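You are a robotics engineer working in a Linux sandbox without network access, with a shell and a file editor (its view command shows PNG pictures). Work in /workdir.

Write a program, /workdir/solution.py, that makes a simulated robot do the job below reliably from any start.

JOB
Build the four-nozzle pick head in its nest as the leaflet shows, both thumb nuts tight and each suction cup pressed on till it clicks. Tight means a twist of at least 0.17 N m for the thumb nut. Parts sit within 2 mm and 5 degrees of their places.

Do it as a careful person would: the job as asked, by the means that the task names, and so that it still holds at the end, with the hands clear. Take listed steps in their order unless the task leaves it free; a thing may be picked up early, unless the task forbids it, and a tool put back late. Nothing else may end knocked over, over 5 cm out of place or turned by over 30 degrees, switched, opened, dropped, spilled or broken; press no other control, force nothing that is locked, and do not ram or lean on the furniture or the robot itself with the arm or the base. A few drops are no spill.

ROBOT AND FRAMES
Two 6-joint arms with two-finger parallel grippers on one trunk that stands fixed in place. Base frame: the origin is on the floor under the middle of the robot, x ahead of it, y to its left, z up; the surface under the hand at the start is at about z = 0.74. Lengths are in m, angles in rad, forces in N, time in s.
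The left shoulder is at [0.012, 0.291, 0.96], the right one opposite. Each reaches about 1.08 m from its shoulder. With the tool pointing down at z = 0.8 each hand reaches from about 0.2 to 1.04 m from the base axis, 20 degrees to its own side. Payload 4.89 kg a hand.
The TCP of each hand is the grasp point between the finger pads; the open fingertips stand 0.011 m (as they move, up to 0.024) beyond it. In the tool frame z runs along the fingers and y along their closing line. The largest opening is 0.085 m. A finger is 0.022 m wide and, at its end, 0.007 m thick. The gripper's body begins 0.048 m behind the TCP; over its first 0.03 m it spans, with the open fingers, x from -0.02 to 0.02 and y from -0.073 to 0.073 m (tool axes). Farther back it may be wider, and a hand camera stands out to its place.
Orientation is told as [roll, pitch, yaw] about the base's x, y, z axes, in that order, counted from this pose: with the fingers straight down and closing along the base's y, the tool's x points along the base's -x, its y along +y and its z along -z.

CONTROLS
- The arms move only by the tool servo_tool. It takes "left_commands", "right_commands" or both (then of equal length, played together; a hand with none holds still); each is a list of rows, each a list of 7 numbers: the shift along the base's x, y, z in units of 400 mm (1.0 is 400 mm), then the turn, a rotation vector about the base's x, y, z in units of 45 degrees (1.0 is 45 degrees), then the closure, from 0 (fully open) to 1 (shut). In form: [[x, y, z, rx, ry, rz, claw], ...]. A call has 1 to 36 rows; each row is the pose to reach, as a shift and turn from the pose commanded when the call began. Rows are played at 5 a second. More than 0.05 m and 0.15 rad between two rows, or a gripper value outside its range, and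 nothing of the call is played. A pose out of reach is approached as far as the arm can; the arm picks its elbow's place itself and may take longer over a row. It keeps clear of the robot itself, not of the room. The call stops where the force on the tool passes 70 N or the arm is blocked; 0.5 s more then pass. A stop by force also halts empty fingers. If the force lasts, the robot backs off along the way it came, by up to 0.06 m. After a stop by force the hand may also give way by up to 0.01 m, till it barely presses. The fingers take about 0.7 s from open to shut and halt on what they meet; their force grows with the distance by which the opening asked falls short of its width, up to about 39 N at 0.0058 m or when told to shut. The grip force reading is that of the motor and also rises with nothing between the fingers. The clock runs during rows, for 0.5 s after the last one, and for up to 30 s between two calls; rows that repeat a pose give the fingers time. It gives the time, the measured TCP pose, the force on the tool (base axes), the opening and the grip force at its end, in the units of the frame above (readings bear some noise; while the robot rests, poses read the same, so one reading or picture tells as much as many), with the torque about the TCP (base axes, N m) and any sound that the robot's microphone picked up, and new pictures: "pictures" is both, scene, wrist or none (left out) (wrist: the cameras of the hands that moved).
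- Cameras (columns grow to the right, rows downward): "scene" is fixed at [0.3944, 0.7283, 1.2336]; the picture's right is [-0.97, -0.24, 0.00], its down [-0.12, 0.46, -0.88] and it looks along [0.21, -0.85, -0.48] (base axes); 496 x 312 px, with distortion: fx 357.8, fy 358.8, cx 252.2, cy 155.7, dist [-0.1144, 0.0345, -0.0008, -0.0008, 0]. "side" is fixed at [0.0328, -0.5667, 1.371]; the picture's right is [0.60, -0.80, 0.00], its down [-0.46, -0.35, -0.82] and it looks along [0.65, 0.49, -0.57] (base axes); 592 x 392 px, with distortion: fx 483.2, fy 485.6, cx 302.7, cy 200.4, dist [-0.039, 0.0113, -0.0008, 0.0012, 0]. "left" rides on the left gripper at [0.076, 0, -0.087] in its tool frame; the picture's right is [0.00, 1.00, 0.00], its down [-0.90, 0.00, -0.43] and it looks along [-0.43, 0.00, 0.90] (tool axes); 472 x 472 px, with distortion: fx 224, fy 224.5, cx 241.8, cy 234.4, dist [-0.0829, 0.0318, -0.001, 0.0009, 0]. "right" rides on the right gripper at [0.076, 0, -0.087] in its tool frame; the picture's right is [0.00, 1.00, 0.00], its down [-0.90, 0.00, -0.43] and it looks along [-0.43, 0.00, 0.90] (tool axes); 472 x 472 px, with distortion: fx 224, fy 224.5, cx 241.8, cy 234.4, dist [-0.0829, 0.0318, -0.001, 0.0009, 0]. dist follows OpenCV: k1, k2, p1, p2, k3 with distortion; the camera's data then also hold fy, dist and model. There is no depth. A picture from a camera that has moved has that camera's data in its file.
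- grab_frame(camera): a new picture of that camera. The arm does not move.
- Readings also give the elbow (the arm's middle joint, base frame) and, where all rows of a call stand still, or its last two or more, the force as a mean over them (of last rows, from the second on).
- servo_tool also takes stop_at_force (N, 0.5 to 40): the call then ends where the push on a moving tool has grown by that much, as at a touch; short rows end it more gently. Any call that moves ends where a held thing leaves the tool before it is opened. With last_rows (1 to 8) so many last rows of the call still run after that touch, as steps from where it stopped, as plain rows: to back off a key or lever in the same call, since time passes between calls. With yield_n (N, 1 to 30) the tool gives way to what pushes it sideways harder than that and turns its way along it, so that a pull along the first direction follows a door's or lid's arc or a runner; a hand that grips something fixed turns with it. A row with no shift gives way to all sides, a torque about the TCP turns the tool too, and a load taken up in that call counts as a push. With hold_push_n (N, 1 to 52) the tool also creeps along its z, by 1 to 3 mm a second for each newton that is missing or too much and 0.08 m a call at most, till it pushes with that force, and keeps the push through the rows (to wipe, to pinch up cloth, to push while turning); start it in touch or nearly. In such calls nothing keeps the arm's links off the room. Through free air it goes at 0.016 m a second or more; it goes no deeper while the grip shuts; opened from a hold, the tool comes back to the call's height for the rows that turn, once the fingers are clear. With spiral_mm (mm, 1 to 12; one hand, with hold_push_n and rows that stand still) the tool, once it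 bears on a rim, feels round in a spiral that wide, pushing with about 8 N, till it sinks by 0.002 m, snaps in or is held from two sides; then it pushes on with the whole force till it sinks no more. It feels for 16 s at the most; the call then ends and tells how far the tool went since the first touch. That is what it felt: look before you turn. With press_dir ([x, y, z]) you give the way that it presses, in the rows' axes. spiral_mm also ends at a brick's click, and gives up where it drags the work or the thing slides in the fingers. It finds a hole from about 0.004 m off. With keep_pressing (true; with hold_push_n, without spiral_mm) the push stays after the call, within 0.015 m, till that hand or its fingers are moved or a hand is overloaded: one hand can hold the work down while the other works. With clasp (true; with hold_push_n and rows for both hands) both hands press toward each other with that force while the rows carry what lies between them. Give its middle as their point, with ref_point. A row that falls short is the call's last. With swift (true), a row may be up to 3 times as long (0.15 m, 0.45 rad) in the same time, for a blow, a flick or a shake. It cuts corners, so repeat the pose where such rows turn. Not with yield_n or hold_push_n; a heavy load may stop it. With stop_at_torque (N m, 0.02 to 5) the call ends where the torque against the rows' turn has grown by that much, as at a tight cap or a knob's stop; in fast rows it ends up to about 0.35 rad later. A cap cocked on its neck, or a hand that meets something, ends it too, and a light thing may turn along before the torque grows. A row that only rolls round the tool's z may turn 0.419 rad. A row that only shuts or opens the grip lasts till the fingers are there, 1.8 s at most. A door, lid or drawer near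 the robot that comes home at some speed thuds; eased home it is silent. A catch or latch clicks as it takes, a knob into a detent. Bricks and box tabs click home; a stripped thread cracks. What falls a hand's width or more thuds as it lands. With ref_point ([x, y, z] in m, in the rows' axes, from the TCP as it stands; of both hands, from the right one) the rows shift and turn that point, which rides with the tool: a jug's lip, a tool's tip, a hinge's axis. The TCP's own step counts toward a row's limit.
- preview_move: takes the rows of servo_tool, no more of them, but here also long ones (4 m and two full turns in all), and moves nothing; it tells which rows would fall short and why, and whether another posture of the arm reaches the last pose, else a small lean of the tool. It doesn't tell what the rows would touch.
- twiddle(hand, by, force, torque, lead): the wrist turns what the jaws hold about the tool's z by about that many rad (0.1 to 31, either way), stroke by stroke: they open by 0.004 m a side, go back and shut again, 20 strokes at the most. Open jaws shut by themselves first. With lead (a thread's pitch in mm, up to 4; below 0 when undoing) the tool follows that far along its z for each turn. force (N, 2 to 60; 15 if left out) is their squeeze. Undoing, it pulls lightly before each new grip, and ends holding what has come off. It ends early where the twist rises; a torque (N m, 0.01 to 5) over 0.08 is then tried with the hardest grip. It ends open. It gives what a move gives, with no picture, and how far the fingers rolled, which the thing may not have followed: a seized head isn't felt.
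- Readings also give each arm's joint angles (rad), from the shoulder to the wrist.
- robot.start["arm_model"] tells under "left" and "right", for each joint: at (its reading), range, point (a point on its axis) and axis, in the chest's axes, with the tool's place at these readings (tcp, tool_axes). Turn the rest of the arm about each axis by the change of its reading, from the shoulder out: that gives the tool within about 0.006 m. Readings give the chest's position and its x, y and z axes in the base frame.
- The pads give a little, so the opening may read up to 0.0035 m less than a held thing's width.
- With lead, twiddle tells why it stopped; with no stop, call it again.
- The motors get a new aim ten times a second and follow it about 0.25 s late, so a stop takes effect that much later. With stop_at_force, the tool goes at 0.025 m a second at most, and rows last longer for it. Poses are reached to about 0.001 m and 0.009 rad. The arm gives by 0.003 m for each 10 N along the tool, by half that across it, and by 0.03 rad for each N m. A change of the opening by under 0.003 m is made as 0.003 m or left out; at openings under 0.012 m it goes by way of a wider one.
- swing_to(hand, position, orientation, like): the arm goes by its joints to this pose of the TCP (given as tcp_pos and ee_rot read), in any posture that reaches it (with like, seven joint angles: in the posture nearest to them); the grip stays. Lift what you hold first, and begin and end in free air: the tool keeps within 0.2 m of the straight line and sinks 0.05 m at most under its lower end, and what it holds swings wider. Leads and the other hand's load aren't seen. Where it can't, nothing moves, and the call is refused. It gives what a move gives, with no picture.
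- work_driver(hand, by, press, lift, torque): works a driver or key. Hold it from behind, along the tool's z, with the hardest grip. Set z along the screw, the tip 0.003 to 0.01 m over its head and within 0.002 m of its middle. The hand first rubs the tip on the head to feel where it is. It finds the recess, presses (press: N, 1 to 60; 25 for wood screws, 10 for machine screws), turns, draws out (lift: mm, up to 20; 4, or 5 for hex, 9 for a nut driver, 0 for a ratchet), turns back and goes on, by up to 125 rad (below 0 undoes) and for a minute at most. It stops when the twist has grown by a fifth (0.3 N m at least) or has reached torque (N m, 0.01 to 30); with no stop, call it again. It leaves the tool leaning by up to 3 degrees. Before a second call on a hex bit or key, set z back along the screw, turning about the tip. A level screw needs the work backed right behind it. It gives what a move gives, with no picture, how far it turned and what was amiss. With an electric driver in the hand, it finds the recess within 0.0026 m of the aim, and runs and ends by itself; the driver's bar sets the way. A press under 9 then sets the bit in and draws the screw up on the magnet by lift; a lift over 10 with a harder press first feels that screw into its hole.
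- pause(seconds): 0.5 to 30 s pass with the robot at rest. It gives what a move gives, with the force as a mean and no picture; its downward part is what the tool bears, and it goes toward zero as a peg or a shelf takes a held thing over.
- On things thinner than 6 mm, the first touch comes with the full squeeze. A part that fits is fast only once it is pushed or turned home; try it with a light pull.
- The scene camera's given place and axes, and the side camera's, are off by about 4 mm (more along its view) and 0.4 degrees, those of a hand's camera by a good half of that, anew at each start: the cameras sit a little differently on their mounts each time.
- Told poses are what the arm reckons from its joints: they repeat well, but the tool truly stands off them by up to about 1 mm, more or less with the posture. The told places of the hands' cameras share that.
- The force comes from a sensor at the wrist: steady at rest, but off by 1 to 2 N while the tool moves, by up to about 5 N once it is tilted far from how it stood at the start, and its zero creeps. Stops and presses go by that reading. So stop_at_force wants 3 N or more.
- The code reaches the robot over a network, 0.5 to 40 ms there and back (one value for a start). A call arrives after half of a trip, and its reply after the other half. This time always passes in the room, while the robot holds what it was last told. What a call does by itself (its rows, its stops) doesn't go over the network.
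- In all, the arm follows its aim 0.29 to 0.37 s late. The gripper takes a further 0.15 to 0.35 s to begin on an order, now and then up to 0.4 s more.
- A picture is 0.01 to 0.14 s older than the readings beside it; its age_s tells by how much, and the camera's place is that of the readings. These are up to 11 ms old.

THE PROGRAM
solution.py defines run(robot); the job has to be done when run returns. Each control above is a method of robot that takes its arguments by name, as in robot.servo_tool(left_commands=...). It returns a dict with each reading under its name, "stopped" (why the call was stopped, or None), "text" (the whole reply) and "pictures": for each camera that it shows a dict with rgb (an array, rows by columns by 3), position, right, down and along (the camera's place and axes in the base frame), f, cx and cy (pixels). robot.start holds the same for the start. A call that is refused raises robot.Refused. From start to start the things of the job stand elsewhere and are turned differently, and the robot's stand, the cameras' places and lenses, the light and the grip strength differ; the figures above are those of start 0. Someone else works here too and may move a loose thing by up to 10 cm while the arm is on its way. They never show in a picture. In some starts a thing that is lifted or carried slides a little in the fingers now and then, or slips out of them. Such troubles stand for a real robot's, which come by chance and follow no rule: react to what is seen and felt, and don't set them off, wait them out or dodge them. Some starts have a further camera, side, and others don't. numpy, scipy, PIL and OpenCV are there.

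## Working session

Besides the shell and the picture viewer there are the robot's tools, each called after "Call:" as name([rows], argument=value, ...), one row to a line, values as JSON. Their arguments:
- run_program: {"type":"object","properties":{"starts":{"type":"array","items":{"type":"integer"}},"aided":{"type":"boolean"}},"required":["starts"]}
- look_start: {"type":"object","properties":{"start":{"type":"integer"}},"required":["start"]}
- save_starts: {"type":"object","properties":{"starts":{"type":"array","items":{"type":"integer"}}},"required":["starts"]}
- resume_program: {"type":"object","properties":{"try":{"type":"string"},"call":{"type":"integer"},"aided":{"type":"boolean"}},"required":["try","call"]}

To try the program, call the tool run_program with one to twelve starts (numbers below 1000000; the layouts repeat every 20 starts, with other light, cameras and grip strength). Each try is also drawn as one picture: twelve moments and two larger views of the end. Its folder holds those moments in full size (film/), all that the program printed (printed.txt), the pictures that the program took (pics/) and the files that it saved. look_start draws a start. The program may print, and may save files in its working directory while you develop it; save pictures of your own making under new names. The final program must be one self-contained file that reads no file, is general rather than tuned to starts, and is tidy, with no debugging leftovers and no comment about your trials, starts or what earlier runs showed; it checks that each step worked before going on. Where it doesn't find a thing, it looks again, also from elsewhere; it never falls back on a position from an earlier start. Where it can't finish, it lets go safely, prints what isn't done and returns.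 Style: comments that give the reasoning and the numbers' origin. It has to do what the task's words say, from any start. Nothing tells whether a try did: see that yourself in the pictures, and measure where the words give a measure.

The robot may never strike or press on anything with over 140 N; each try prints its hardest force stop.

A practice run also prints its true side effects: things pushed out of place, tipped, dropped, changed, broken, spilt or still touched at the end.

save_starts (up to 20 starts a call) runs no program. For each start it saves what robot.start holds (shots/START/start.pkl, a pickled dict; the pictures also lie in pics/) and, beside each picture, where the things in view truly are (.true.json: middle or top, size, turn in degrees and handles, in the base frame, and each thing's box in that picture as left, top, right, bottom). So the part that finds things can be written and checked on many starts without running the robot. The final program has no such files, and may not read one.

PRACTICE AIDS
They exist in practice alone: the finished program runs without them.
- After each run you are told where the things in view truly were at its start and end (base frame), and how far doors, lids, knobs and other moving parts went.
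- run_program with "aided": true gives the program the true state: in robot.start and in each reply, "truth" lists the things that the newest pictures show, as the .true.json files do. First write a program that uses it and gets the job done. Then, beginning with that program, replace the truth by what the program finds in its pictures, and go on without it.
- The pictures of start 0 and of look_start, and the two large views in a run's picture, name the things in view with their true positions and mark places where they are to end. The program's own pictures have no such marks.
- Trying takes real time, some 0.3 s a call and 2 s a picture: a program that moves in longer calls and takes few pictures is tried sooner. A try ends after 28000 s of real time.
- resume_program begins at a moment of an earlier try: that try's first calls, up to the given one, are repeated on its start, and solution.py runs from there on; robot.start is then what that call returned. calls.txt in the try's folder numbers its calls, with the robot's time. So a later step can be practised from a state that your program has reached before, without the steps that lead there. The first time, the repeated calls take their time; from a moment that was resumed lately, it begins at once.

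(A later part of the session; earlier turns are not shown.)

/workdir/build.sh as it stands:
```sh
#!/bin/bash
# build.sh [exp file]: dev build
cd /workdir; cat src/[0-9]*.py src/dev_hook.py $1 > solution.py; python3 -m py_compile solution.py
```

```bash
cd /workdir && cat src/60_scene.py src/65_plan.py
```

```text
# ---------------------------------------------------------------- room for the hand

LEAFLET_LEAN = 0.57         # a leaflet leans back by this much for each metre of height
WALL = 0.19                 # behind a leaflet's lower edge


@functools.lru_cache(None)
def hand_points(gap_mm, fine):
    """Points on the hand's surface in the tool frame, and how uncertain the outline is at each."""
    points, doubt = [], []
    for box in hand_boxes(gap_mm / 1000):
        fingertip = box[5] > 0
        spacing = (0.004 if fingertip else 0.009) * (1 if fine else 2)
        ticks = [np.linspace(a, b, int(np.ceil((b - a) / spacing)) + 1) for a, b in box.reshape(3, 2)]
        grid = np.stack(np.meshgrid(*ticks), -1).reshape(-1, 3)
        points.append(grid[((grid == box[::2]) | (grid == box[1::2])).any(1)])
        doubt.append(np.full(len(points[-1]), 0.0 if fingertip else 0.003))
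    return np.vstack(points), np.concatenate(doubt)


class Scene:
    """What is known to be on the bench."""

    def __init__(self):
        self.things, self.leaflets = [], []
        self.strange = np.zeros((0, 7))     # solids over whatever else the survey showed
        self.hunches = []                   # the next best guesses of the last search
        self.refuted = []                   # places where a close look showed no part after all

    def all(self, *kinds):
        return [thing for thing in self.things if thing.kind in kinds]

    def loose(self, *kinds):
        return [thing for thing in self.all(*kinds) if not thing.fitted]

    def fixtures(self):
        """The things that a small part can rest on."""
        return [thing for thing in self.things if not thing.round or (thing.fitted and thing.kind == "bush")]

    def one(self, kind):
        return self.all(kind)[0]

    def refute(self, thing):
        self.things.remove(thing)
        self.refuted.append(thing.middle)
        self.hunches = [t for t in self.hunches if np.linalg.norm(t.middle - thing.middle) > 0.012]

    def follow_hunch(self, kind):
        for hunch in [t for t in self.hunches if t.kind == kind][:1]:
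            self.hunches.remove(hunch)
            self.things.append(hunch)

    def solids(self, point, radius, without=()):
        near = np.hypot(*(self.strange[:, :2] - point[:2]).T) < radius
        return np.vstack([solids_near([t for t in self.things if t not in without], point, radius), self.strange[near]])

    def from_leaflets(self, points):
        """How far points are beside, behind and above each leaflet's lower edge."""
        x, y, z = np.moveaxis([leaflet.local(points) for leaflet in self.leaflets], -1, 0)
        return np.abs(x) - 0.214, y, z

    def before_leaflets(self, points):
        """Distance from the leaflets and from the wall behind them."""
        side, y, z = self.from_leaflets(points)
        face = (LEAFLET_LEAN * z - y) / np.hypot(1, LEAFLET_LEAN)
        return np.minimum(np.where(np.minimum(face, side) > 0, np.hypot(face, side), np.maximum(face, side)), WALL - y).min(0)

    def open_bench(self, points):
        """Leaves out the leaflets and what they cover in a view, as their drawings have the parts' colours."""
        side, y, _ = self.from_leaflets(points)
        return ((y < -0.004) | (side > 0.011 + 0.6 * y)).all(0)

    def note_strangers(self, mosaic):
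        """Covers what is neither bench nor a known thing with posts. Their height isn't seen, so it is
        taken as 30 mm and rises toward the middle of a large patch, up to 0.15 m."""
        known = distance_to(solids_near(self.things, mosaic.points[0, 0], 2.0), mosaic.points * [1, 1, 0]) < 0.016
        odd = (np.hypot(mosaic.logs[..., 1], mosaic.logs[..., 2]) > 0.15) & ~known & (self.before_leaflets(mosaic.points) > 0.012)
        depth = ndimage.distance_transform_edt(ndimage.binary_opening(odd, iterations=2)) * CELL
        depth = ndimage.maximum_filter(depth, 7)[3::7, 3::7]
        places, tops = mosaic.points[3::7, 3::7][depth > 0], np.clip(depth[depth > 0], 0.03, 0.15)
        self.strange = np.column_stack([places[:, :2], np.zeros((len(tops), 3)), np.full(len(tops), 0.009), BENCH + tops])

    def avoid(self, place):
        """Marks a place where something unseen was felt."""
        self.strange = np.vstack([self.strange, [place[0], place[1], 0, 0, 0, 0.015, BENCH + 0.03]])

    def room(self, arm, pose, gap, solids):
        """The hand's clearance at a pose from what stands up beside it; below zero if it is out of
        reach, or within 1 mm of what lies under the fingertips."""
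        if not (arm.reaches(*pose) and arm.reaches(pose[0] + UP * 0.05, pose[1])):
            return -1.0
        local, doubt = hand_points(round(gap * 1000), True)
        points = pose[0] + local @ pose[1].T
        _, _, elbow, first_joint, wrist, _ = arm.posture(*pose)
        joints = np.array([first_joint, wrist, (first_joint + wrist) / 2, 0.75 * first_joint + 0.25 * elbow])
        # The wrist's housings reach 60 mm from their axes.
        points, doubt = np.vstack([points, joints]), np.append(doubt, [0.075] * len(joints))
        lows = points[:, 2] - doubt
        near = lows < solids[:, 6].max(initial=0) + 0.012
        under = solids[:, 6] < lows.min() + 0.001
        below, beside = (np.min(distance_to(solids[which], points[near]) - doubt[near], initial=1) for which in (under, ~under))
        if min(below, lows.min() - BENCH) < 0.001:
            return -0.001
        return min(beside, np.min(self.before_leaflets(points) - doubt) - 0.003, 0.012)

    def lift_needed(self, points, solids, margin):
        """How far points have to rise to pass over everything by a margin."""
        side, y, z = self.from_leaflets(points)
        lift = np.max(np.minimum((y + margin) / LEAFLET_LEAN, 0.29) - z, where=side < margin, initial=max(margin - z.min(), 0))
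        points = points[points[:, 2] < solids[:, 6].max(initial=0) + margin]
        for top in np.unique(solids[:, 6]):
            over = distance_to(solids[solids[:, 6] == top], points * [1, 1, 0]) < margin
            lift = np.max(top + margin - points[:, 2], where=over, initial=lift)
        return lift

    def route(self, arm, end, load=None):
        """Poses from the hand's aim to `end`: straight up, across as low as what stands between allows,
        so that a part which slips doesn't fall far, and straight down. `load` is the held thing with
        its pose in the tool frame."""
        local = hand_points(round(arm.gap * 1000), False)[0]
        if load:
            local = np.vstack([local, load.corners()])
        line = [arm.aim] + arm.line(arm.aim, end, speed=0.3)
        heights = []
        for pos, axes in line:
            solids = self.solids(pos, 0.13)
            heights.append(pos[2] + self.lift_needed(pos + local @ axes.T, solids, 0.012))
        # Neighbouring poses share their need, as the arm lags and rounds its corners.
        heights = ndimage.maximum_filter1d(heights, 5, mode="nearest")
        for _ in range(12):
            heights = np.maximum(heights, ndimage.maximum_filter1d(heights, 3, mode="nearest") - 0.012)
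        across = [(np.append(pos[:2], z), axes) for (pos, axes), z in zip(line, heights)]
        poses = []
        if across[0][0][2] > arm.aim[0][2] + 0.002:
            poses += arm.line(arm.aim, across[0], speed=0.6) + across[:1]
        poses += across[3:-1:3] + across[-1:]
        if across[-1][0][2] > end[0][2] + 0.0002:
            poses += across[-1:] * 2 + arm.line(across[-1], end, speed=0.5)
        return poses


# ---------------------------------------------------------------- choosing a grip

# In mm: the height on a part that the pads have to cover, the height that they have to stay above
# while it is fitted, its width there, and how far it goes from meeting its counterpart to its seat.
GRIPS = {kind: np.array(row) / 1000 for kind, row in {
    "block": (18, 9, 34, 6), "bush": (22, 17.5, 16, 14), "shaft": (53, 45, 8, 22), "sleeve": (26, 18, 14, 50),
    "bar": (6, 1.5, 26, 22), "nut": (11, 4, 24.5, 8), "black cup": (20, 6, 20, 9.5), "blue cup": (20, 6, 16, 9.5),
}.items()}
YAWS = np.arange(-12, 12) * np.pi / 12
PAD = 0.011                 # half a finger's width
MAX_TILT = np.radians(57)   # beyond this the hand's body comes down on the bench


class Move:
    """One pick and place. The arm takes `thing` with the tool at `grip`, holds it as `load` (its pose
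    in the tool frame), and leaves it as `target` with the tool turned to `axes`, leaning by `tilt`."""

    def __init__(self, arm, thing, grip, load, width, opening, tilt):
        self.arm, self.thing, self.grip, self.load = arm, thing, grip, load
        self.width, self.opening, self.tilt = width, opening, tilt
        self.target = self.axes = None
        self.put_downs = 0

    release = property(lambda self: (self.target.pos - self.axes @ self.load.pos, self.axes))


def way_out(axes):
    """The steepest way up for open fingers that doesn't brush what is between them."""
    return unit(UP - axes[:, 1] * axes[2, 1])


def flat_holds(thing):
    """The ways to take the block or the bar, reckoned as if it lay level across; see holds."""
    cover, above, width, _ = GRIPS[thing.kind]
    slope = -np.arcsin(thing.axes[2, 0])
    lengthwise = turn(UP * thing.yaw) @ turn([0.0, slope, 0.0])
    axes = lengthwise @ turn([thing.on_side * np.copysign(np.pi / 2, thing.axes[2, 1]), 0.0, 0.0])
    part = Thing(thing.kind, thing.middle - axes[:, 2] * HEIGHT[thing.kind] / 2, axes)
    high, deepest = cover - HEIGHT[thing.kind] / 2, cover - above
    if thing.on_side:
        high, deepest, width = width / 2 - 0.004, 0.005, HEIGHT[thing.kind]
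    # A grip off the middle lets the block's weight turn it in the fingers; the bar is light.
    shifts = (0, 0.012, -0.012) if thing.kind == "block" else (0, 0.026, -0.026, 0.05, -0.05, 0.075, -0.075)
    return [(part, thing.yaw + half, sign * slope, part.middle + lengthwise @ [x, 0, high], deepest, width)
            for x in shifts for half, sign in ((0, 1), (np.pi, -1))]


def holds(thing, lay):
    """The ways to take a round part with a level closing line, as rows: the part (a sleeve either way
    round), the tool's yaw, the turn about the closing line that stands it up or lays it down, the
    point that the pads cover, how far the fingertips may pass that point, and the width."""
    cover, above, width, _ = GRIPS[thing.kind]
    rows = []
    for part in (thing, thing.flipped())[:1 + (thing.kind == "sleeve" and thing.lying)]:
        lean = np.arccos(np.clip(part.axis[2], -1, 1))
        # A part on its head is taken by what is then its upper end.
        points = [(part.world(UP * (cover if lean < 2.0 or thing.kind == "shaft" else 0.0045)), width)]
        if lay and thing.kind == "shaft":
            points += [(part.world(UP * COLLAR), 0.015), (part.world(UP * 0.008), width)]
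        rows += [(part, yaw + half, sign * (lean - lay * np.pi / 2), point, cover - above, across)
                 for point, across in points for yaw in ([part.course] if part.lying else YAWS)
                 for half, sign in ((0, 1), (np.pi, -1)) if sign > 0 or not part.upright]
    if lay and abs(thing.axis[2]) < 0.25:
        # End to end, for a part that lies in a pocket or against something.
        rows += [(thing, yaw, 0.0, thing.middle + UP * 0.003 + aside * heading(yaw), 0.009, HEIGHT[thing.kind])
                 for yaw in thing.course + np.array([0.5, -0.5]) * np.pi for aside in (0, 0.006, -0.006)]
    return rows


def pad_place(limits, deepest):
    """Where the middle of the fingertips should be, along the tool's x and z, from the point to be
    covered, and how far that point then is from the pad's edges. Each limit is a tilt of the tool
    and how far below the point the pads may reach at that tilt."""
    x = np.linspace(-0.008, 0.008, 33)
    z = np.min([(below - x * np.sin(-tilt) - PAD * abs(np.sin(tilt))) / np.cos(tilt) for tilt, below in limits], 0)
    z = np.minimum(z, deepest)
    inside = np.minimum(z, PAD - np.abs(x))
    best = np.argmax(np.minimum(inside, 0.005) + 0.1 * z - 0.05 * np.abs(x))
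    return np.array([x[best], 0.0, z[best]]), inside[best]


def placed(load, axes, target):
    """Where a load ends when it is left at a target with the tool turned to `axes`."""
    thing = Thing(load.kind, target.pos, axes @ load.axes, target.fitted, target.racked)
    return thing if thing.upright else thing.over(target.pos)


def find_release(scene, move, yaw, targets, need):
    """Sets the move's target and last pose to the first that leaves the hand `need` of room. At the
    pick head the fingers close across the block if they can, as its parts stand close together."""
    load = move.load
    for target in targets:
        solids = scene.solids(target.pos, 0.3, [move.thing])
        across = sorted([target.yaw, target.yaw + np.pi], key=lambda y: abs(wrap(y - yaw)))
        others = sorted(YAWS[::2], key=lambda y: abs(wrap(y - yaw)))
        if load.round and not target.fitted:
            across = [yaw]
        for turned in across + others * (load.round and not (target.fitted and target.kind == "nut")):
            move.axes = tool_axes(turned, move.tilt)
            if move.thing.on_side:
                # It is rolled 13 degrees past its balance, so that it tips onto its foot when let go.
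                roll = np.arctan(HEIGHT[load.kind] / WIDTH[load.kind]) + 0.23
                move.axes = turn(unit(swing_onto(move.axes @ load.axis, UP)) * roll) @ move.axes
            move.target = placed(load, move.axes, target)
            # A round part is only laid down where, and so turned that, it can be stood up next.
            if scene.room(move.arm, move.release, move.opening, solids) >= need and (
                    move.target.upright or not load.round or plan_move(scene, [move.arm], move.target, [target], need=0.004)):
                return True
    return False


def plan_move(scene, arms, thing, targets, lay=False, need=0.0012):
    """The plainest move of a thing to one of the targets that leaves `need` of room round the
    fingers, or None. It ends upright, or lying with `lay`. The first arm is preferred."""
    above, goal, level = GRIPS[thing.kind][1], targets[0], thing.foothold()[2]
    options = []
    for part, yaw, over, point, deepest, width in holds(thing, lay) if thing.round else flat_holds(thing):
        left_at = placed(Thing(part.kind, part.pos, tool_axes(yaw, over).T @ part.axes), tool_axes(yaw), goal)
        below = left_at.world(part.local(point))[2] - goal.pos[2] - (above if goal.fitted else 0.0015)
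        off_middle = np.hypot(*part.local(point)[:2])
        for tilt in over / 2 + np.radians([0, 8, -8, 16, -16, 26, -26, 45, -45]):
            # A nut has to be held square for the wrist to screw it on.
            askew = off_middle > 0.06 or (goal.kind == "nut" and abs(tilt) + abs(over) > 0.01)
            if max(abs(tilt), abs(tilt - over)) > MAX_TILT or (goal.fitted and askew):
                continue
            for lift in (0.0015, 0.0045, 0.0072):
                tip, inside = pad_place([(tilt, point[2] - level - lift), (tilt - over, below)], deepest)
                if inside > 0.0022:
                    turned = abs(wrap(yaw - goal.yaw, np.pi)) if goal.fitted else abs(wrap(yaw))
                    cost = 3 * abs(tilt - over / 2) + 30 * lift - 400 * min(inside, 0.004) + 0.2 * turned + 20 * off_middle
                    options += [(cost + 0.4 * k + 0.05 * abs(wrap(yaw - np.arctan2(*-arm.aim_axes[1::-1, 0]))),
                                 arm, part, yaw, tilt, over, point, tip, width) for k, arm in enumerate(arms)]
    solids, tried, dead_ends = scene.solids(thing.middle, 0.3, [thing]), set(), set()
    for _, arm, part, yaw, tilt, over, point, tip, width in sorted(options, key=lambda option: option[0]):
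        axes = tool_axes(yaw, tilt)
        pos = point + axes @ (tip - UP * tip_reach(width))
        load = Thing(part.kind, (part.pos - pos) @ axes, axes.T @ part.axes)
        held = (arm.side, *np.round(load.pos, 4), round(tilt - over, 2))
        if held in dead_ends or (held, yaw) in tried:
            continue
        tried.add((held, yaw))
        if not thing.round:
            pos, axes = carried((pos, axes), part, thing)
        for opening in (width + 0.010, width + 0.006):
            if scene.room(arm, (pos, axes), opening, solids) >= need:
                move = Move(arm, thing, (pos, axes), load, width, opening, tilt - over)
                if find_release(scene, move, yaw, targets, min(need, 0.002)):
                    return move
                dead_ends.add(held)
                break
    return None


def carried(pose, old, new):
    """A tool pose that keeps its place on a thing as that goes from `old` to `new`."""
    return new.world(old.local(pose[0])), new.axes @ old.axes.T @ pose[1]


def plan_shove(scene, arms, thing):
    """For a thing that no grip has room at: an arm, and the first and last pose for its shut fingers
    to push the thing to where it lies more freely. Other small parts may be pushed along."""
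    every = scene.solids(thing.middle, 0.4, [thing])
    fixed = scene.solids(thing.middle, 0.4, [thing] + [t for t in scene.loose(*ROUND) if not t.racked])
    body, options = thing.corners() + UP * 0.0025, []
    for course in YAWS + (thing.course if thing.round else thing.yaw):
        for length in (0.02, 0.045, 0.09):
            path = body + heading(course) * np.linspace(0.005, length, 8)[:, None, None]
            if distance_to(fixed, path).min() > -0.0005 and scene.before_leaflets(path).min() > 0.03:
                room = np.minimum(distance_to(every, path[-1]), 0.025).mean()
                options.append((room - 0.05 * length, course, length))
    for _, course, length in sorted(options, reverse=True):
        way, across = heading(course), heading(course + np.pi / 2)
        for aside, arm, yaw in itertools.product((0, 0.006, -0.006), arms, course + np.arange(4) * np.pi / 2):
            track = body[np.abs((body - thing.middle) @ across - aside) < PAD] - thing.middle
            start = thing.middle + across * aside + way * (np.min(track @ way) - PAD - 0.004) + UP * (tip_reach(0) - 0.002)
            poses = [(start + way * k * (length + 0.004), tool_axes(yaw)) for k in (0, 0.5, 1)]
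            if all(scene.room(arm, pose, 0.0, solids) > 0.0005 for pose, solids in zip(poses, (every, fixed, fixed))):
                return arm, poses[0], poses[-1]
    return None


def free_places(scene, arms, thing):
    """A few roomy places for a part on the open bench before the nest, which both arms reach. A
    shaft doesn't stand by itself, so its places are the rack's empty holes."""
    nest = scene.one("nest").pos
    grid = np.stack(np.meshgrid(np.arange(0.40, nest[0] + 0.1, 0.015), nest[1] + np.arange(-0.25, 0.25, 0.015), [BENCH]), -1)
    grid = grid.reshape(-1, 3)
    solids = scene.solids(nest, 1.0, [thing])
    places = []
    for axes in [np.eye(3)] if thing.round else [turn(UP * yaw) for yaw in (0, -np.pi / 2, -np.pi / 4, np.pi / 4)]:
        body = Thing(thing.kind, np.zeros(3), axes).corners()[::5] * [1.08, 1, 0]
        clear = np.minimum(distance_to(solids, grid[:, None] + body).min(1), scene.before_leaflets(grid) - 0.1)
        far = np.max([np.linalg.norm((grid - arm.base)[:, :2], axis=1) for arm in arms], 0)
        merit = np.minimum(clear, 0.06) - 0.06 * np.linalg.norm(grid - thing.middle, axis=1) - np.maximum(far - 0.72, 0) / 4
        for _ in range(4):
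            best = merit.argmax()
            if clear[best] > 0.012:
                places.append((merit[best], Thing(thing.kind, grid[best], axes)))
            merit = np.where(np.linalg.norm(grid - grid[best], axis=1) < 0.05, -1, merit)
    return [place for _, place in sorted(places, key=lambda row: -row[0])]
```

```bash
cd /workdir && cat src/70_survey.py src/dev_hook.py main_dev.py
```

```text
# ---------------------------------------------------------------- looking round

PARTS = {"bush": 4, "shaft": 4, "sleeve": 2, "nut": 2, "black cup": 2, "blue cup": 2}
FLAT_PARTS = ("shaft rack", "rack", "block", "bar")


class Watcher:
    """Moves the hands about and keeps the scene up to date from their cameras."""

    def __init__(self, robot):
        self.link = Link(robot)
        self.arms = [Arm(self.link, "left"), Arm(self.link, "right")]
        self.scene = Scene()
        self.area = None                    # the low and high corners of where the parts can be

    def arms_for(self, point):
        """Both arms, the nearer first; one that is out already saves parking it."""
        return sorted(self.arms, key=lambda arm: np.linalg.norm(point - arm.base) + 0.1 * self.parked(arm))

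    def parked(self, arm):
        return arm.aim[0][1] * arm.sign > 0.54 and arm.aim[0][0] < 0.4

    def park(self, arm):
        if not self.parked(arm):
            arm.play(self.scene.route(arm, (np.array([0.36, 0.56 * arm.sign, 0.98]), tool_axes(0.0))))

    def go(self, arm, pose, load=None):
        """Takes a hand to a pose, with the other one out of its way."""
        self.park(self.arms[arm is self.arms[0]])
        stopped = arm.play(self.scene.route(arm, pose, load))
        if stopped:
            raise Setback(f"the {arm.side} hand was stopped: {stopped}")

    def within_reach(self, arm, pose):
        """A pose for a picture, raised over what stands there and drawn toward the shoulder as needed."""
        pos, axes = pose
        while arm.posture(pos, axes)[0] < 0.02 and np.linalg.norm((pos - arm.base)[:2]) > 0.5:
            pos = pos + 0.01 * unit((arm.base - pos) * [1, 1, 0])
        if self.scene.leaflets:
            points = pos + hand_points(round(arm.gap * 1000), False)[0] @ axes.T
            pos = pos + UP * self.scene.lift_needed(points, self.scene.solids(pos, 0.13), 0.02)
        return pos, axes

    def peer(self, arm, point, height, back, side=0.0, tilt=0.0):
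        """A view of a point from `back` before it; `side` swings the camera round it from the shoulder's side."""
        yaw = np.arctan2(*(point - arm.base)[1::-1]) + side
        self.go(arm, self.within_reach(arm, camera_at(point + UP * height - back * heading(yaw), yaw, tilt)))
        return look(arm)

    def face_head(self, arm, point, side=0.0):
        """A slanting view across the pick head, from where its parts don't hide each other."""
        across = self.scene.one("nest").yaw + np.pi / 2 - np.arctan2(*(point - arm.base)[1::-1])
        return self.peer(arm, point, 0.12, 0.115, across + side, -0.25)

    def look_down(self, places):
        """A view from each hand, with its camera at these places."""
        move_both(self.arms, [self.within_reach(arm, camera_at(place, 0.0)) for arm, place in zip(self.arms, places)])
        return [look(arm) for arm in self.arms]

    def sweep(self, middle, height=1.02):
        """Sixteen views, two at a time, of the bench round the nest."""
        views, pairs = [], [(0.33, -0.11), (0.11, -0.33)]
        for ahead in (0.10, -0.03, -0.16, -0.27):
            for pair in pairs:
                views += self.look_down([[middle[0] + ahead, np.clip(middle[1], -0.08, 0.08) + y, height] for y in pair])
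            pairs.reverse()
        return views

    def survey(self):
        """Finds the nest from high up and the rest from 0.28 m over the bench, and calibrates the
        cameras on the flat things."""
        scene = self.scene
        views = self.look_down([[0.60, 0.16, 1.12], [0.60, -0.16, 1.12]])
        x, y, _ = find_flat("nest", views, (0.4, -0.4), (0.9, 0.4), []).pos
        views += self.sweep((x, y))
        self.area = np.array([x - 0.38, -0.56]), np.array([x + 0.24, 0.52])
        nest = find_flat("nest", views, (x - 0.1, y - 0.25), (x + 0.1, y + 0.25), [])
        # The job's own leaflet stands behind the nest, and that of another kit farther to the right.
        scene.things, scene.leaflets = [nest], [find_leaflet(views, nest, *limits) for limits in ((-0.4, 0.4), (-1.0, -0.42))]
        for kind in ("rack", "rack", "block", "bar"):
            scene.things.append(find_flat(kind, views, *self.area, scene.things, scene.open_bench))
        max(scene.all("rack"), key=lambda t: t.pos[1]).kind = "shaft rack"
        nest.pos = nest.world([0, 0.002, 0])
        # Till the stock is taken, the hands keep clear of where the shafts may stand.
        scene.things += self.empty_holes()
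        for arm in self.arms[::-1]:
            # Turning the hand about the nest tells a shift of the camera from one of the arm.
            outward = np.arctan2(*(nest.pos - arm.base)[1::-1])
            views += [self.peer(arm, nest.pos, 0.22, back, side, tilt) for back, side, tilt in
                      ((0.05, -1.7, 0.0), (0.12, -outward, -0.35), (0.0, -outward, 0.2), (0.05, 1.7, 0.0))]
        scene.things = scene.fixtures()
        calibrate(self.arms, scene.things, views, (6, 4, 3, 2))
        for thing in scene.things:
            slide_along(thing, best_views(views, thing.middle, 8), self.around(thing))
        calibrate(self.arms, scene.things, views, (3, 2, 1.5, 1.5))
        self.take_stock(views, *self.area)
        scene.note_strangers(Mosaic(views, 0.01, (x - 0.38, -0.7), (x + 0.3, 0.6)))

    def complete_stock(self):
        """Makes sure of every part before the block covers the nest, where a dark one may hide."""
        for attempt in (1, 2, 3):
            while doubtful := [t for t in self.scene.loose(*PARTS) if t.in_doubt and t.score < SURE]:
                self.inspect(doubtful[0])
            lacking = [kind for kind in (*PARTS, *FLAT_PARTS) if self.missing(kind)]
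            if not lacking or attempt == 3:
                return
            self.search_all(attempt, lacking[0])

    def missing(self, kind):
        return PARTS.get(kind, 1) - len(self.scene.all(kind))

    def take_stock(self, views, low, high, sought=None):
        """Brings the loose things of an area up to date: drops what the views don't bear out, and
        looks there for all that is missing, with more pains for the kind that is sought."""
        scene = self.scene
        for thing in scene.loose(*PARTS, *FLAT_PARTS):
            inside = np.all((low < thing.middle[:2]) & (thing.middle[:2] < high))
            if inside and self.confirm(thing, best_views(views, thing.middle)) < 0.45:
                scene.things.remove(thing)
        for kind in FLAT_PARTS:
            if self.missing(kind):
                thing = settle(kind, views, low - 0.06, high + 0.06, scene)
                if thing.score > 0.45:
                    scene.things.append(thing)
        for shaft in self.empty_holes():
            if self.missing("shaft") and self.confirm(shaft, best_views(views, shaft.middle)) > 0.45:
                scene.things.append(shaft)
        wanted = {kind: self.missing(kind) for kind in PARTS}
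        if any(wanted.values()):
            parts, scene.hunches = find_parts(wanted, views, low, high, scene, sought)
            scene.things += parts

    def empty_holes(self):
        """A shaft for each hole of the rack that none is known to stand in."""
        holes = [Thing("shaft", rack.world(hole), racked=True) for rack in self.scene.all("shaft rack") for hole in RACK_HOLES]
        return [hole for hole in holes if all(np.linalg.norm(hole.pos - t.pos) > 0.01 for t in self.scene.all("shaft"))]

    def around(self, thing):
        """The solids that may hide a thing."""
        others = [t for t in self.scene.things if t.kind != thing.kind or np.linalg.norm(t.middle - thing.middle) > 0.006]
        return solids_near(others, thing.middle, 0.08 if thing.round else 0.15)

    def confirm(self, thing, views, reaches=(4, 3, 2, 1.5)):
        """Mends a thing's place from fresh views and rates it there."""
        solids = self.around(thing)
        # A shaft's place follows better from its rack than from its own glinting outline.
        if not thing.racked:
            refine(thing, views, solids, FLAT if thing.lying or not thing.round else SLIDE, reaches)
        thing.score = rate(thing, views, solids)
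        return thing.score

    def inspect(self, thing):
        """Takes a close look from two sides at a part that has fallen or is in doubt, and puts what
        it shows in the part's stead. A standing shaft only shows its shape in a slanting view."""
        scene, arm, standing = self.scene, self.arms_for(thing.middle)[0], thing.kind == "shaft" and not thing.lying
        views = [self.peer(arm, thing.middle, 0.15, 0.035 + 0.08 * standing, side, -0.25 * standing) for side in (-0.9, 0.9)]
        if thing.kind == "shaft" and thing.lying:
            found = identify_shaft(thing.middle, thing.course, views, scene.fixtures())
        else:
            found = identify([thing.kind], thing.middle, views, scene.fixtures(), first=thing)
        log('inspect', thing.kind, found.pos, found.axis, found.score)
        # Only the job's own parts are to be expected on its fixtures, where they also stand out less.
        on_fixture = distance_to(solids_near(scene.fixtures(), found.middle, 0.05), found.middle * [1, 1, 0]) < 0.01
        enough = 0.5 if standing else 0.33 if on_fixture else 0.42 if found.kind == "shaft" else 0.55
        known = any(t is not thing and np.linalg.norm(t.middle - found.middle) < 0.012 for t in scene.all(thing.kind))
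        if known or found.score < enough:
            scene.refute(thing)
            return scene.follow_hunch(thing.kind)
        if found.kind == "bush" and not groove_on_top(found, views):
            found = found.flipped()
        found.views = views
        scene.things[scene.things.index(thing)] = found

    def search(self, place, sought):
        """Looks again round a place; what is moved or falls stays within about 0.1 m."""
        arm = self.arms_for(place)[0]
        place = np.append(place[:2], BENCH)
        views = [self.peer(arm, place + 0.07 * heading(angle), 0.25, 0.03) for angle in np.pi * np.array([0.25, 0.75, 1.25, 1.75])]
        self.take_stock(views, place[:2] - 0.15, place[:2] + 0.15, sought)

    def search_all(self, attempt, sought):
        """Looks over the whole bench, from other places at each attempt and farther afield."""
        for arm in self.arms:
            self.park(arm)
        views = self.sweep(self.scene.one("nest").pos[:2] + 0.04 * heading(2.1 * attempt)[:2], 1.02 + 0.02 * attempt)
        self.take_stock(views, self.area[0] - 0.03 * attempt, self.area[1] + 0.03 * attempt, sought)


# ---- development only
import pickle, time, os, sys, glob
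class Logged:
    def __init__(s, robot):
        global LG; LG = s
        s._r = robot; s.start = robot.start; s.Refused = robot.Refused; s.n = 0
        s.f = open('log.pkl', 'wb'); pickle.dump(('start', {}, robot.start), s.f)
    def __getattr__(s, name):
        def f(**kw):
            o = getattr(s._r, name)(**kw); s.n += 1
            pickle.dump((name, kw, o), s.f); s.f.flush()
            return o
        return f
def show(a, tag=''):
    o = a.link.reply
    print('%-8s #%d' % (tag, a.link.robot.n), 'p', (a.pos * 1000).round(1), 'F', a.force.round(1), 'T', a.read('wrist_torque').round(2), 'gap %.1f' % (a.gap * 1000), a.read('gripper_force'), o['stopped'] or '', o.get('sound') or '')
def keep(job):
    d = dict(arms=[{k: v for k, v in a.__dict__.items() if k != 'link'} for a in job.arms], area=job.area,
             things=[dict(t.__dict__, views=[]) for t in job.scene.things], leaflet=[l.__dict__ for l in job.scene.leaflets], strange=job.scene.strange)
    pickle.dump(d, open('state_%d.pkl' % job.link.robot.n, 'wb')); return job.link.robot.n
def restore(job, run, n):
    d = pickle.load(open('/workdir/runs/%s/state_%d.pkl' % (run, n), 'rb'))
    for a, x in zip(job.arms, d['arms']): a.__dict__.update(x)
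    def mk(x):
        t = Thing(x['kind'], x['pos']); t.racked = x['kind'] == 'shaft' and x['axes'][2, 2] > .96 and not x['fitted']; t.__dict__.update(x); return t
    job.area = d['area']; job.scene.things = [mk(x) for x in d['things']]; job.scene.leaflets = [mk(l) for l in d['leaflet']] if isinstance(d['leaflet'], list) else [mk(d['leaflet']), Thing('leaflet', job.scene.one('nest').pos + [.19, -.72, 0], turn(UP * -np.pi / 2))]; job.scene.strange = d['strange']
    job.link.robot.n = n
np.set_printoptions(suppress=True, linewidth=170, precision=4)

LG = None
def log(*a):
    def f(x):
        if isinstance(x, np.ndarray): return '[' + ' '.join('%.3f' % v if np.abs(x).max() < 1.05 and False else '%.4g' % round(v, 3) for v in x) + ']'
        if isinstance(x, (float, np.floating)): return '%.3g' % x
        return str(x).replace('\n', ' / ').replace("; the commanded pose now lies on the row's line, as far along as the tool got", '').replace('the force on the tool changed by as much as was asked', 'touch')[:260]
    with open('dev.txt', 'a') as o: o.write('#%d %.0fs ' % (LG.n if LG else 0, time.process_time()) + ' '.join(map(f, a)) + '\n')
_print = print
def print(*a, **k):
    _print(*a, **k)
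    if LG: log('PRINT', *a)
def sabotage(chances, seed):
    rng = np.random.default_rng(seed); count = {}; real = Builder.go
    def go(job, arm, pose, load=None):
        if load is not None and rng.random() < chances.get(load.kind, 0) and count.get(load.kind, 0) < chances.get('max', 2):
            count[load.kind] = count.get(load.kind, 0) + 1
            job.park(job.arms[arm is job.arms[0]])
            poses = job.scene.route(arm, pose, load); k = rng.integers(2, len(poses) + 1)
            if rng.random() < 0.6: k = min(k, rng.integers(2, 9))
            arm.play(poses[:k]); arm.set_gap(arm.gap + 0.014); arm.stay(3)
            log('SABOTAGE', load.kind, k, len(poses), arm.pos)
            arm.set_gap(0.0)
            if arm.gap > 0.004: log('still held', arm.gap)
            raise Setback('sabotage')
        return real(job, arm, pose, load)
    Builder.go = go
def slides(chances, seed):
    rng = np.random.default_rng(seed); count = {}; real = Builder.pick
    def pick(job, move):
        kind = move.load.kind
        if rng.random() < chances.get(kind, 0) and count.get(kind, 0) < chances.get('max', 2):
            count[kind] = count.get(kind, 0) + 1
            pos, axes = move.grip; th = np.radians(rng.uniform(2, 6)) * rng.choice([-1, 1]); s = rng.uniform(.001, .006) * (0.3 if kind == 'bar' else 1)
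            P = UP * (tip_reach(move.width) - .005); new = axes @ turn([0, th, 0.])
            move.grip = (pos + axes @ P - new @ P + UP * s, new)
            log('SLIDE', kind, np.degrees(th), s * 1000)
        return real(job, move)
    Builder.pick = pick
_fit, _run = Builder.fit, run
def fit(job, *step):
    log('==== STEP', [s[:2] for s in STEPS].index(step[:2]), step[0], keep(job))
    if step[0] == 'block': log('stock', *['%s %.2f' % (t.kind[:3], t.score) for t in job.scene.things])
    return _fit(job, *step)
Builder.fit = fit
def run(robot):
    start = int(re.findall(r'start(\d+)', os.getcwd())[0])
    if 1000 <= start < 2000: sabotage({'block': .5, 'bar': .5, 'shaft': .3, 'nut': .3, 'blue cup': .3, 'black cup': .3, 'bush': .15, 'sleeve': .3, 'max': 1}, start)
    if 2000 <= start < 3000: slides({'block': .8, 'bar': .8, 'shaft': .6, 'nut': .6, 'blue cup': .6, 'black cup': .6, 'bush': .4, 'sleeve': .6, 'max': 2}, start)
    _run(Logged(robot))
    log('cpu %.0f' % time.process_time())
```

```bash
cd /workdir && cat src/80_job.py
```

```text
# ---------------------------------------------------------------- building the pick head

# The leaflet's steps in their order: the part, its place along the block and the height of its foot
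# above the block's. Place 1 is at the left as seen from the nest's label.
STEPS = ([("block", 0.0, 0.0)] + [("bush", x, 0.010) for x in PITCHES] + [("shaft", x, 0.014) for x in PITCHES]
         + [("sleeve", x, 0.024) for x in STUDS] + [("bar", 0.0, 0.058)] + [("nut", x, 0.066) for x in STUDS]
         + [("black cup", x, 0.0705) for x in PITCHES[::2]] + [("blue cup", x, 0.0705) for x in PITCHES[1::2]])
NEST_FLOOR = 0.010
TOUCH = 5.0                 # N: well above the force sensor's error in motion
SLIP = 0.008                # a part may hang this much lower in the fingers than it was taken
CUP_PUSH = 20.0             # N: a cup snaps on at 10 to 14
NUT_TORQUE = 0.25           # N m: the 0.17 asked for, with a margin
THREAD, CHAMFER = 0.0064, 0.0016    # a nut sinks over its stud's chamfer, then runs down the thread
DOWN = [0.0, 0.0, -1.0]
FASTENED = ("nut", "black cup", "blue cup")

# Where to feel for a hole, as shift, twist and lean. The chamfers catch about 1 mm, so the rings overlap.
TAPS = ([(0.0, 0.0, 0.0)] * 2 + [(0.0012 * heading(a), 0.0, 0.0) for a in np.radians([0, 180, 60, 240, 120, 300])]
        + [(0.0, twist, 0.0) for twist in (0.012, -0.012)]
        + [(0.0022 * heading(a), 0.0, 0.0) for a in np.radians([30, 90, 150, 210, 270, 330])])
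# A shaft is held 53 mm from its foot. If it has swung between the pads, the hand has to lean as far the
# other way; two degrees move the foot by 1.9 mm.
SWINGS = [(0.0, 0.0, lean) for lean in np.radians([0, 3, -3, 5, -5, 1.5, -1.5, 7, -7, 4, -4, 0])] + TAPS[2:8]


class Builder(Watcher):
    """Fits the parts one by one, and mends what goes wrong on the way."""

    def __init__(self, robot):
        super().__init__(robot)
        self.under_way = None               # the move that is begun and not yet checked
        self.doubted = []                   # places where a last look failed to show the part

    # ---- taking a part

    def pick(self, move):
        arm, thing, (pos, axes) = move.arm, move.thing, move.grip
        self.under_way = move
        arm.set_gap(move.opening)
        out, tips = way_out(axes), pos + axes[:, 2] * tip_reach(move.width)
        body = np.vstack(thing.hulls()[:None if thing.round else 1]) - tips
        depth = np.max(body[np.abs(body @ axes[:, 0]) < 0.04] @ out) + abs(axes[:, 0] @ out) * PAD
        self.go(arm, (pos + out * (depth + 0.012), axes))
        # A last look from just above, as someone may have moved it meanwhile.
        view, planned = look(arm), thing.copy()
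        if len(visible_outline(thing, view, self.around(thing))[0]) > 20:
            self.confirm(thing, [view] + thing.views)
            seen = self.confirm(thing.copy(), [view], ())
            log('hover', thing.kind, arm.side, (thing.middle - planned.middle) * 1000, seen)
            if seen < min(0.3, 0.5 * planned.score) or np.linalg.norm(thing.middle - planned.middle) > 0.004:
                self.doubt(planned)
                thing.pos, thing.axes = planned.pos, planned.axes
        pos, axes = carried((pos, axes), planned, thing)
        arm.move(pos, axes, stop_at_force=TOUCH)
        if arm.pos[2] > pos[2] + 0.002:
            raise Setback(f"the fingers met something at the {thing.kind}")
        arm.set_gap(0.0)
        log('grip', thing.kind, (arm.pos - pos) * 1000, arm.gap * 1000)
        # The pads give up to 3.5 mm, and a cup's rubber gives too.
        if not move.width - 0.0055 < arm.gap < move.width + 0.003:
            if arm.gap < 0.002:
                self.scene.refute(thing)
            self.let_go(move)
            raise Setback(f"the fingers missed the {thing.kind}")
        # The jaws centre the part between them; along the pads it stays where it stood.
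        move.load.pos += (pos - arm.pos) @ axes * [1, 0, 1]
        self.scene.things.remove(thing)

    def doubt(self, thing):
        """Asks for a search, unless one has found the thing again at this very place: steel and black
        rubber can be hard to see from a slanting hand."""
        if all(np.linalg.norm(thing.middle - place) > 0.003 for place in self.doubted):
            self.doubted.append(thing.middle)
            raise Setback(f"the {thing.kind} is not where it was")

    def holding(self, move):
        return move.arm.closure == 1 and move.arm.gap > 0.55 * move.width

    def check_held(self, move):
        if not self.holding(move):
            raise Setback(f"the {move.load.kind} slipped out of the fingers")

    # ---- leaving it

    def deliver(self, move):
        arm, target = move.arm, move.target
        entry = GRIPS[target.kind][3] if target.fitted else RACK_DEPTH * target.racked
        self.go(arm, (move.release[0] + UP * (entry + 0.012), move.axes), move.load)
        self.check_held(move)
        if target.fitted and target.kind == "nut":
            self.lower(move, CHAMFER, THREAD)
            self.screw_on(move)
        elif target.fitted and "cup" in target.kind:
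            self.press_on(move)
        elif not entry:
            self.stand(move)
        else:
            self.lower(move, entry)
        self.let_go(move)
        self.check_placed(move)
        self.under_way = None

    def tap(self, move, taps, height=0.0):
        """Lowers the part till it bears, at one place after another round its own. Yields each time
        how far it still is from `height` above its seat."""
        arm, (seat, axes), (cover, _, _, entry) = move.arm, move.release, GRIPS[move.load.kind]
        for k, (shift, twist, lean) in enumerate(taps):
            swing, pads = turn(axes[:, 1] * lean), move.target.world(UP * cover)
            place, turned = pads + swing @ (seat - pads) + shift + UP * (height - 0.005), turn(UP * twist) @ swing @ axes
            lifted = arm.aim[0] + UP * 0.003
            if lean:
                lifted[2] = max(lifted[2], seat[2] + entry + SLIP)
            across = [(lifted, arm.aim_axes)] + [(np.append(place[:2], lifted[2]), turned)] * 2
            arm.play(across * (k > 0) + [(place, turned)], free=False, stop_at_force=TOUCH)
            log('tap', round(np.degrees(lean), 1), (arm.pos - seat) * 1000, arm.force, arm.link.reply['stopped'])
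            self.check_held(move)
            yield arm.pos[2] - seat[2] - height

    def lower(self, move, entry, height=0.0):
        """Lets the part sink by `entry` into its hole. As it may have slid in the fingers, it also
        counts as in where it sinks below the rim felt beside that place."""
        rim = entry
        for short in self.tap(move, SWINGS if move.load.kind == "shaft" else TAPS, height):
            if short < min(SLIP, rim - 0.45 * entry):
                return
            rim = max(rim, short)
        raise Setback(f"the {move.load.kind} did not go home")

    def stand(self, move):
        """Stands the part on the bench. Anything that it could meet there is 14 mm high or more."""
        if next(self.tap(move, TAPS[:1])) > 0.012:
            self.scene.avoid(move.target.middle)
            raise Setback(f"the {move.load.kind} met something on the bench")

    def press_on(self, move):
        """Presses a cup over its shaft's tip till it is heard to snap."""
        arm = move.arm
        for _ in self.tap(move, TAPS[:8]):
            arm.stay(8, hold_push_n=CUP_PUSH, press_dir=DOWN)
            log('press', (arm.pos - move.release[0]) * 1000, arm.force, self.link.heard("snap"), self.link.reply['stopped'])
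            snapped = self.link.heard("snap", "click")
            arm.shift(UP * (0.001 if snapped else 0.004), free=False)
            if snapped:
                return
        raise Setback(f"the {move.load.kind} did not click")

    def twiddle(self, arm, **options):
        """Returns how far the fingers rolled and what was told."""
        text = self.link.call("twiddle", hand=arm.side, force=15, **options)["text"]
        arm.take_over()
        log('twiddle', arm.pos * 1000, arm.gap, text[text.find('fingers rolled'):])
        return float((re.findall(r"fingers rolled: (-?[\d.]+)", text) or [0])[0]), text

    def screw_on(self, move):
        """Runs the nut down its 1 mm thread, which takes about 38 rad, and tightens it."""
        arm, seat = move.arm, move.release[0]
        total, tight = 0.0, False
        while total < 90 and not tight:
            rolled, text = self.twiddle(arm, by=20, torque=NUT_TORQUE, lead=1.0)
            total, tight = total + max(rolled, 1.0), "rose to the torque" in text
            if "hold nothing" in text:
                raise Setback("the nut fell off its stud")
            if not tight:
                # 5 mm above the plain grip the pads still cover the knurl and sweep over the next shaft.
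                arm.move(seat + UP * 0.005, free=False, stop_at_force=TOUCH)
        if tight and total > 28:
            return
        # It bound early or never took the thread: undo it, which ends with the nut in the fingers.
        for _ in range(5):
            self.twiddle(arm, by=-20, torque=2 * NUT_TORQUE, lead=-1.0)
            if arm.gap < move.width + 0.003:
                arm.set_gap(0.0)
                break
        raise Setback("the nut did not run down and come tight")

    def let_go(self, move):
        if move.arm.closure == 1:
            move.arm.set_gap(max(move.opening, move.arm.gap + 0.005))

    def check_placed(self, move):
        """Lifts the hand off the part and makes sure from a picture that it is where it belongs. Nuts
        and cups have proved that already, by the torque and the snap."""
        arm, target = move.arm, move.target
        lift = max(target.round * (target.solids()[:, 6].max() + 0.03 - arm.aim[0][2]), 0.03)
        arm.shift(way_out(move.axes) * lift, 0.6)
        self.scene.things.append(target)
        if not target.fitted:
            there = self.confirm(target, [look(arm)]) > 0.45
            log('placed', target.kind, target.pos, target.score)
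        elif target.kind in FASTENED:
            there = True
        else:
            view = look(arm)
            if target.kind in ("block", "bush", "shaft"):
                self.follow_block(view, 1.0 if target.kind == "block" else 0.5)
            there = self.rise_of(target, [self.face_head(arm, target.middle) if target.kind == "shaft" else view]) == 0
        if not there:
            self.scene.things.remove(target)
            raise Setback(f"the {target.kind} is not plain to see in its place")

    def follow_block(self, view, share):
        """The block has some play in the nest, and the arm stands up to 1 mm off its readings, so the
        head's place is kept up to date from the views taken right over it."""
        block, head = self.scene.one("block"), [t for t in self.scene.things if t.fitted]
        shift = np.clip(refine(block.copy(), [view], self.around(block), SLIDE).pos - block.pos, -0.001, 0.001)
        log('follow', shift * 1000)
        for thing in head:
            thing.pos = thing.pos + share * shift

    def rise_of(self, part, views):
        """How far above its seat the views show a part, or None if they don't show it."""
        solids = self.around(part)
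        rises = np.arange(0.004 * (part.kind in FASTENED), GRIPS[part.kind][3] + 0.002, 0.002)
        scores = np.array([rate(part.copy(UP * rise), views, solids) for rise in rises])
        log('seated', part.kind, np.round(scores, 2)[:10])
        # A slim part looks much the same a little higher, so the seat has the benefit of the doubt.
        best = np.argmax(scores - 0.15 * (rises > 0))
        return rises[best] if scores[best] > 0.4 else None

    # ---- getting parts ready

    def plan(self, things, targets, lay=False):
        """A move of any of these things: a roomy one if there is one, else a tight one."""
        for need in (0.004, 0.0012):
            for thing in things:
                move = plan_move(self.scene, self.arms_for((2 * thing.middle + targets[0].pos) / 3), thing, targets, lay, need)
                if move:
                    return move
        return None

    def places_for(self, thing, lay=False):
        return self.empty_holes() if thing.kind == "shaft" and not lay else free_places(self.scene, self.arms, thing)

    def set_aside(self, thing, spared=()):
        """Gets a thing one move nearer to standing free: stands it on a free place, or lays it there,
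        or takes away its nearest neighbour, or pushes it clear."""
        if thing.in_doubt:
            return self.inspect(thing)
        for lay in (False, True):
            possible = thing.round and not thing.upright if lay else thing.kind != "shaft" or thing.ready
            places = possible and self.places_for(thing, lay)
            move = places and self.plan([thing], places, lay)
            if move:
                log('ASIDE', thing.kind, thing.pos, thing.axis, '->', move.target.pos, move.target.axis)
                self.pick(move)
                return self.deliver(move)
        near = self.near(thing, 0.04, spared)
        if near:
            return self.set_aside(near[0], (*spared, thing))
        return self.shove(spared[0] if spared else thing)

    def shove(self, thing):
        plan = plan_shove(self.scene, self.arms_for(thing.middle), thing)
        if plan:
            arm, start, end = plan
            log('SHOVE', thing.kind, thing.middle, start[0], end[0])
            arm.set_gap(0.0)
            self.go(arm, (start[0] + UP * 0.03, start[1]))
            if not arm.move(*start, stop_at_force=TOUCH):
                arm.move(*end, stop_at_force=2 * TOUCH)
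            arm.shift(0.003 * unit(start[0] - end[0]))
        self.scene.things.remove(thing)
        self.search(thing.middle, thing.kind)
        raise Setback(f"there was no room to take the {thing.kind}")

    def near(self, thing, margin, spared=()):
        """The loose small parts within a margin of a thing's footprint, nearest first."""
        rows = [(distance_to(thing.solids(), t.corners() * [1, 1, 0]).min(), t) for t in self.scene.loose(*ROUND)
                if t is not thing and t not in spared and not t.racked]
        return [t for distance, t in sorted(rows, key=lambda row: row[0]) if distance < margin]

    def advance(self, goal):
        """Does the next thing toward having a part fitted at a goal."""
        parts = sorted(self.scene.loose(goal.kind),
                       key=lambda t: (t.in_doubt, not t.upright, np.linalg.norm(t.middle - goal.pos)))
        riders = [t for t in self.near(parts[0], -0.002) if not goal.round and t.foothold()[2] > parts[0].middle[2]]
        in_the_way = self.near(goal, 0.004) + riders
        if in_the_way:
            return self.set_aside(in_the_way[0])
        move = self.plan([t for t in parts if t.ready and not t.in_doubt], [goal])
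        if not move:
            return self.set_aside(parts[0])
        self.pick(move)
        return self.deliver(move)

    # ---- mending

    def put_down(self, move):
        """Leaves what the hand still holds on a free place; a shaft goes back to its rack, unless it
        has just failed to. Returns whether there was such a place."""
        yaw, holes = np.arctan2(*-move.axes[1::-1, 0]), self.empty_holes() * (move.load.kind == "shaft" and move.target.fitted)
        move.put_downs += 1
        if move.put_downs > 3 or not find_release(self.scene, move, yaw, holes + free_places(self.scene, self.arms, move.thing), 0.002):
            return False
        self.deliver(move)
        return True

    def find_at_seat(self, arm, part):
        """Looks from two sides whether a part is in its place after all, or stands on top of it."""
        arm.shift(UP * 0.04)
        arm.set_gap(FULL_GAP)
        rise = self.rise_of(part, [self.face_head(arm, part.middle, side) for side in (-0.45, 0.45)])
        if rise is not None:
            part.fitted, part.pos, part.score = rise == 0, part.pos + UP * rise, 1.0
            self.scene.things.append(part)
        return rise is not None

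    def recover(self, move):
        """After a setback: frees the hand, then looks where it went wrong, and all over if need be."""
        if self.holding(move) and self.put_down(move):
            return
        self.let_go(move)
        arm, kind, place = move.arm, move.load.kind, move.arm.pos
        over_seat = move.target.fitted and np.linalg.norm((place - move.release[0])[:2]) < 0.03
        if not (over_seat and self.missing(kind) and self.find_at_seat(arm, move.target)):
            # The hand stops some way past where it lost the part.
            back = move.grip[0] - place
            self.search(place + unit(back) * min(0.07, np.linalg.norm(back) / 2), kind)
        self.under_way = None
        if self.missing(kind):
            self.search_all(0, kind)

    def fit(self, kind, x, z):
        """Carries out one step of the leaflet. Returns whether it is done."""
        nest, setbacks, sweeps = self.scene.one("nest"), 0, 0
        for _ in range(50):
            foot = nest.world(UP * NEST_FLOOR) if kind == "block" else self.scene.one("block").pos
            goal = Thing(kind, foot + nest.axes @ [x, 0, z], nest.axes, fitted=True)
            if any(t.fitted and np.linalg.norm(t.pos - goal.pos) < 0.005 for t in self.scene.all(kind)):
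                return True
            if setbacks > 8 or (sweeps == 3 and not self.under_way and not self.scene.loose(kind)):
                break
            try:
                if self.under_way:
                    self.recover(self.under_way)
                elif self.scene.loose(kind):
                    self.advance(goal)
                else:
                    sweeps += 1
                    self.search_all(sweeps, kind)
            except Setback as setback:
                print(f"{setback}; trying again")
                setbacks += 1
        return False

    def withdraw(self):
        """Takes both hands away. What one still holds is first put down, if need be where it came from."""
        move = self.under_way
        if move and self.holding(move):
            with contextlib.suppress(Setback):
                self.put_down(move)
        if move and self.holding(move):
            move.arm.play(self.scene.route(move.arm, (move.grip[0] + UP * 0.03, move.grip[1]), move.load))
            move.arm.move(*move.grip, stop_at_force=TOUCH)
        if move:
            self.let_go(move)
        for arm in self.arms:
            self.park(arm)


def run(robot):
    job, steps = Builder(robot), list(STEPS)
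    try:
        job.survey()
        job.complete_stock()
        while steps and job.fit(*steps[0]):
            steps.pop(0)
    except (Setback, robot.Refused) as trouble:
        print(f"Giving up: {trouble}")
    job.withdraw()
    print("Not fitted: " + ", ".join(kind for kind, _, _ in steps) if steps else "The pick head is built.")
```

```bash
cd /workdir && ./build.sh main_dev.py
```

```text
(no output)
```

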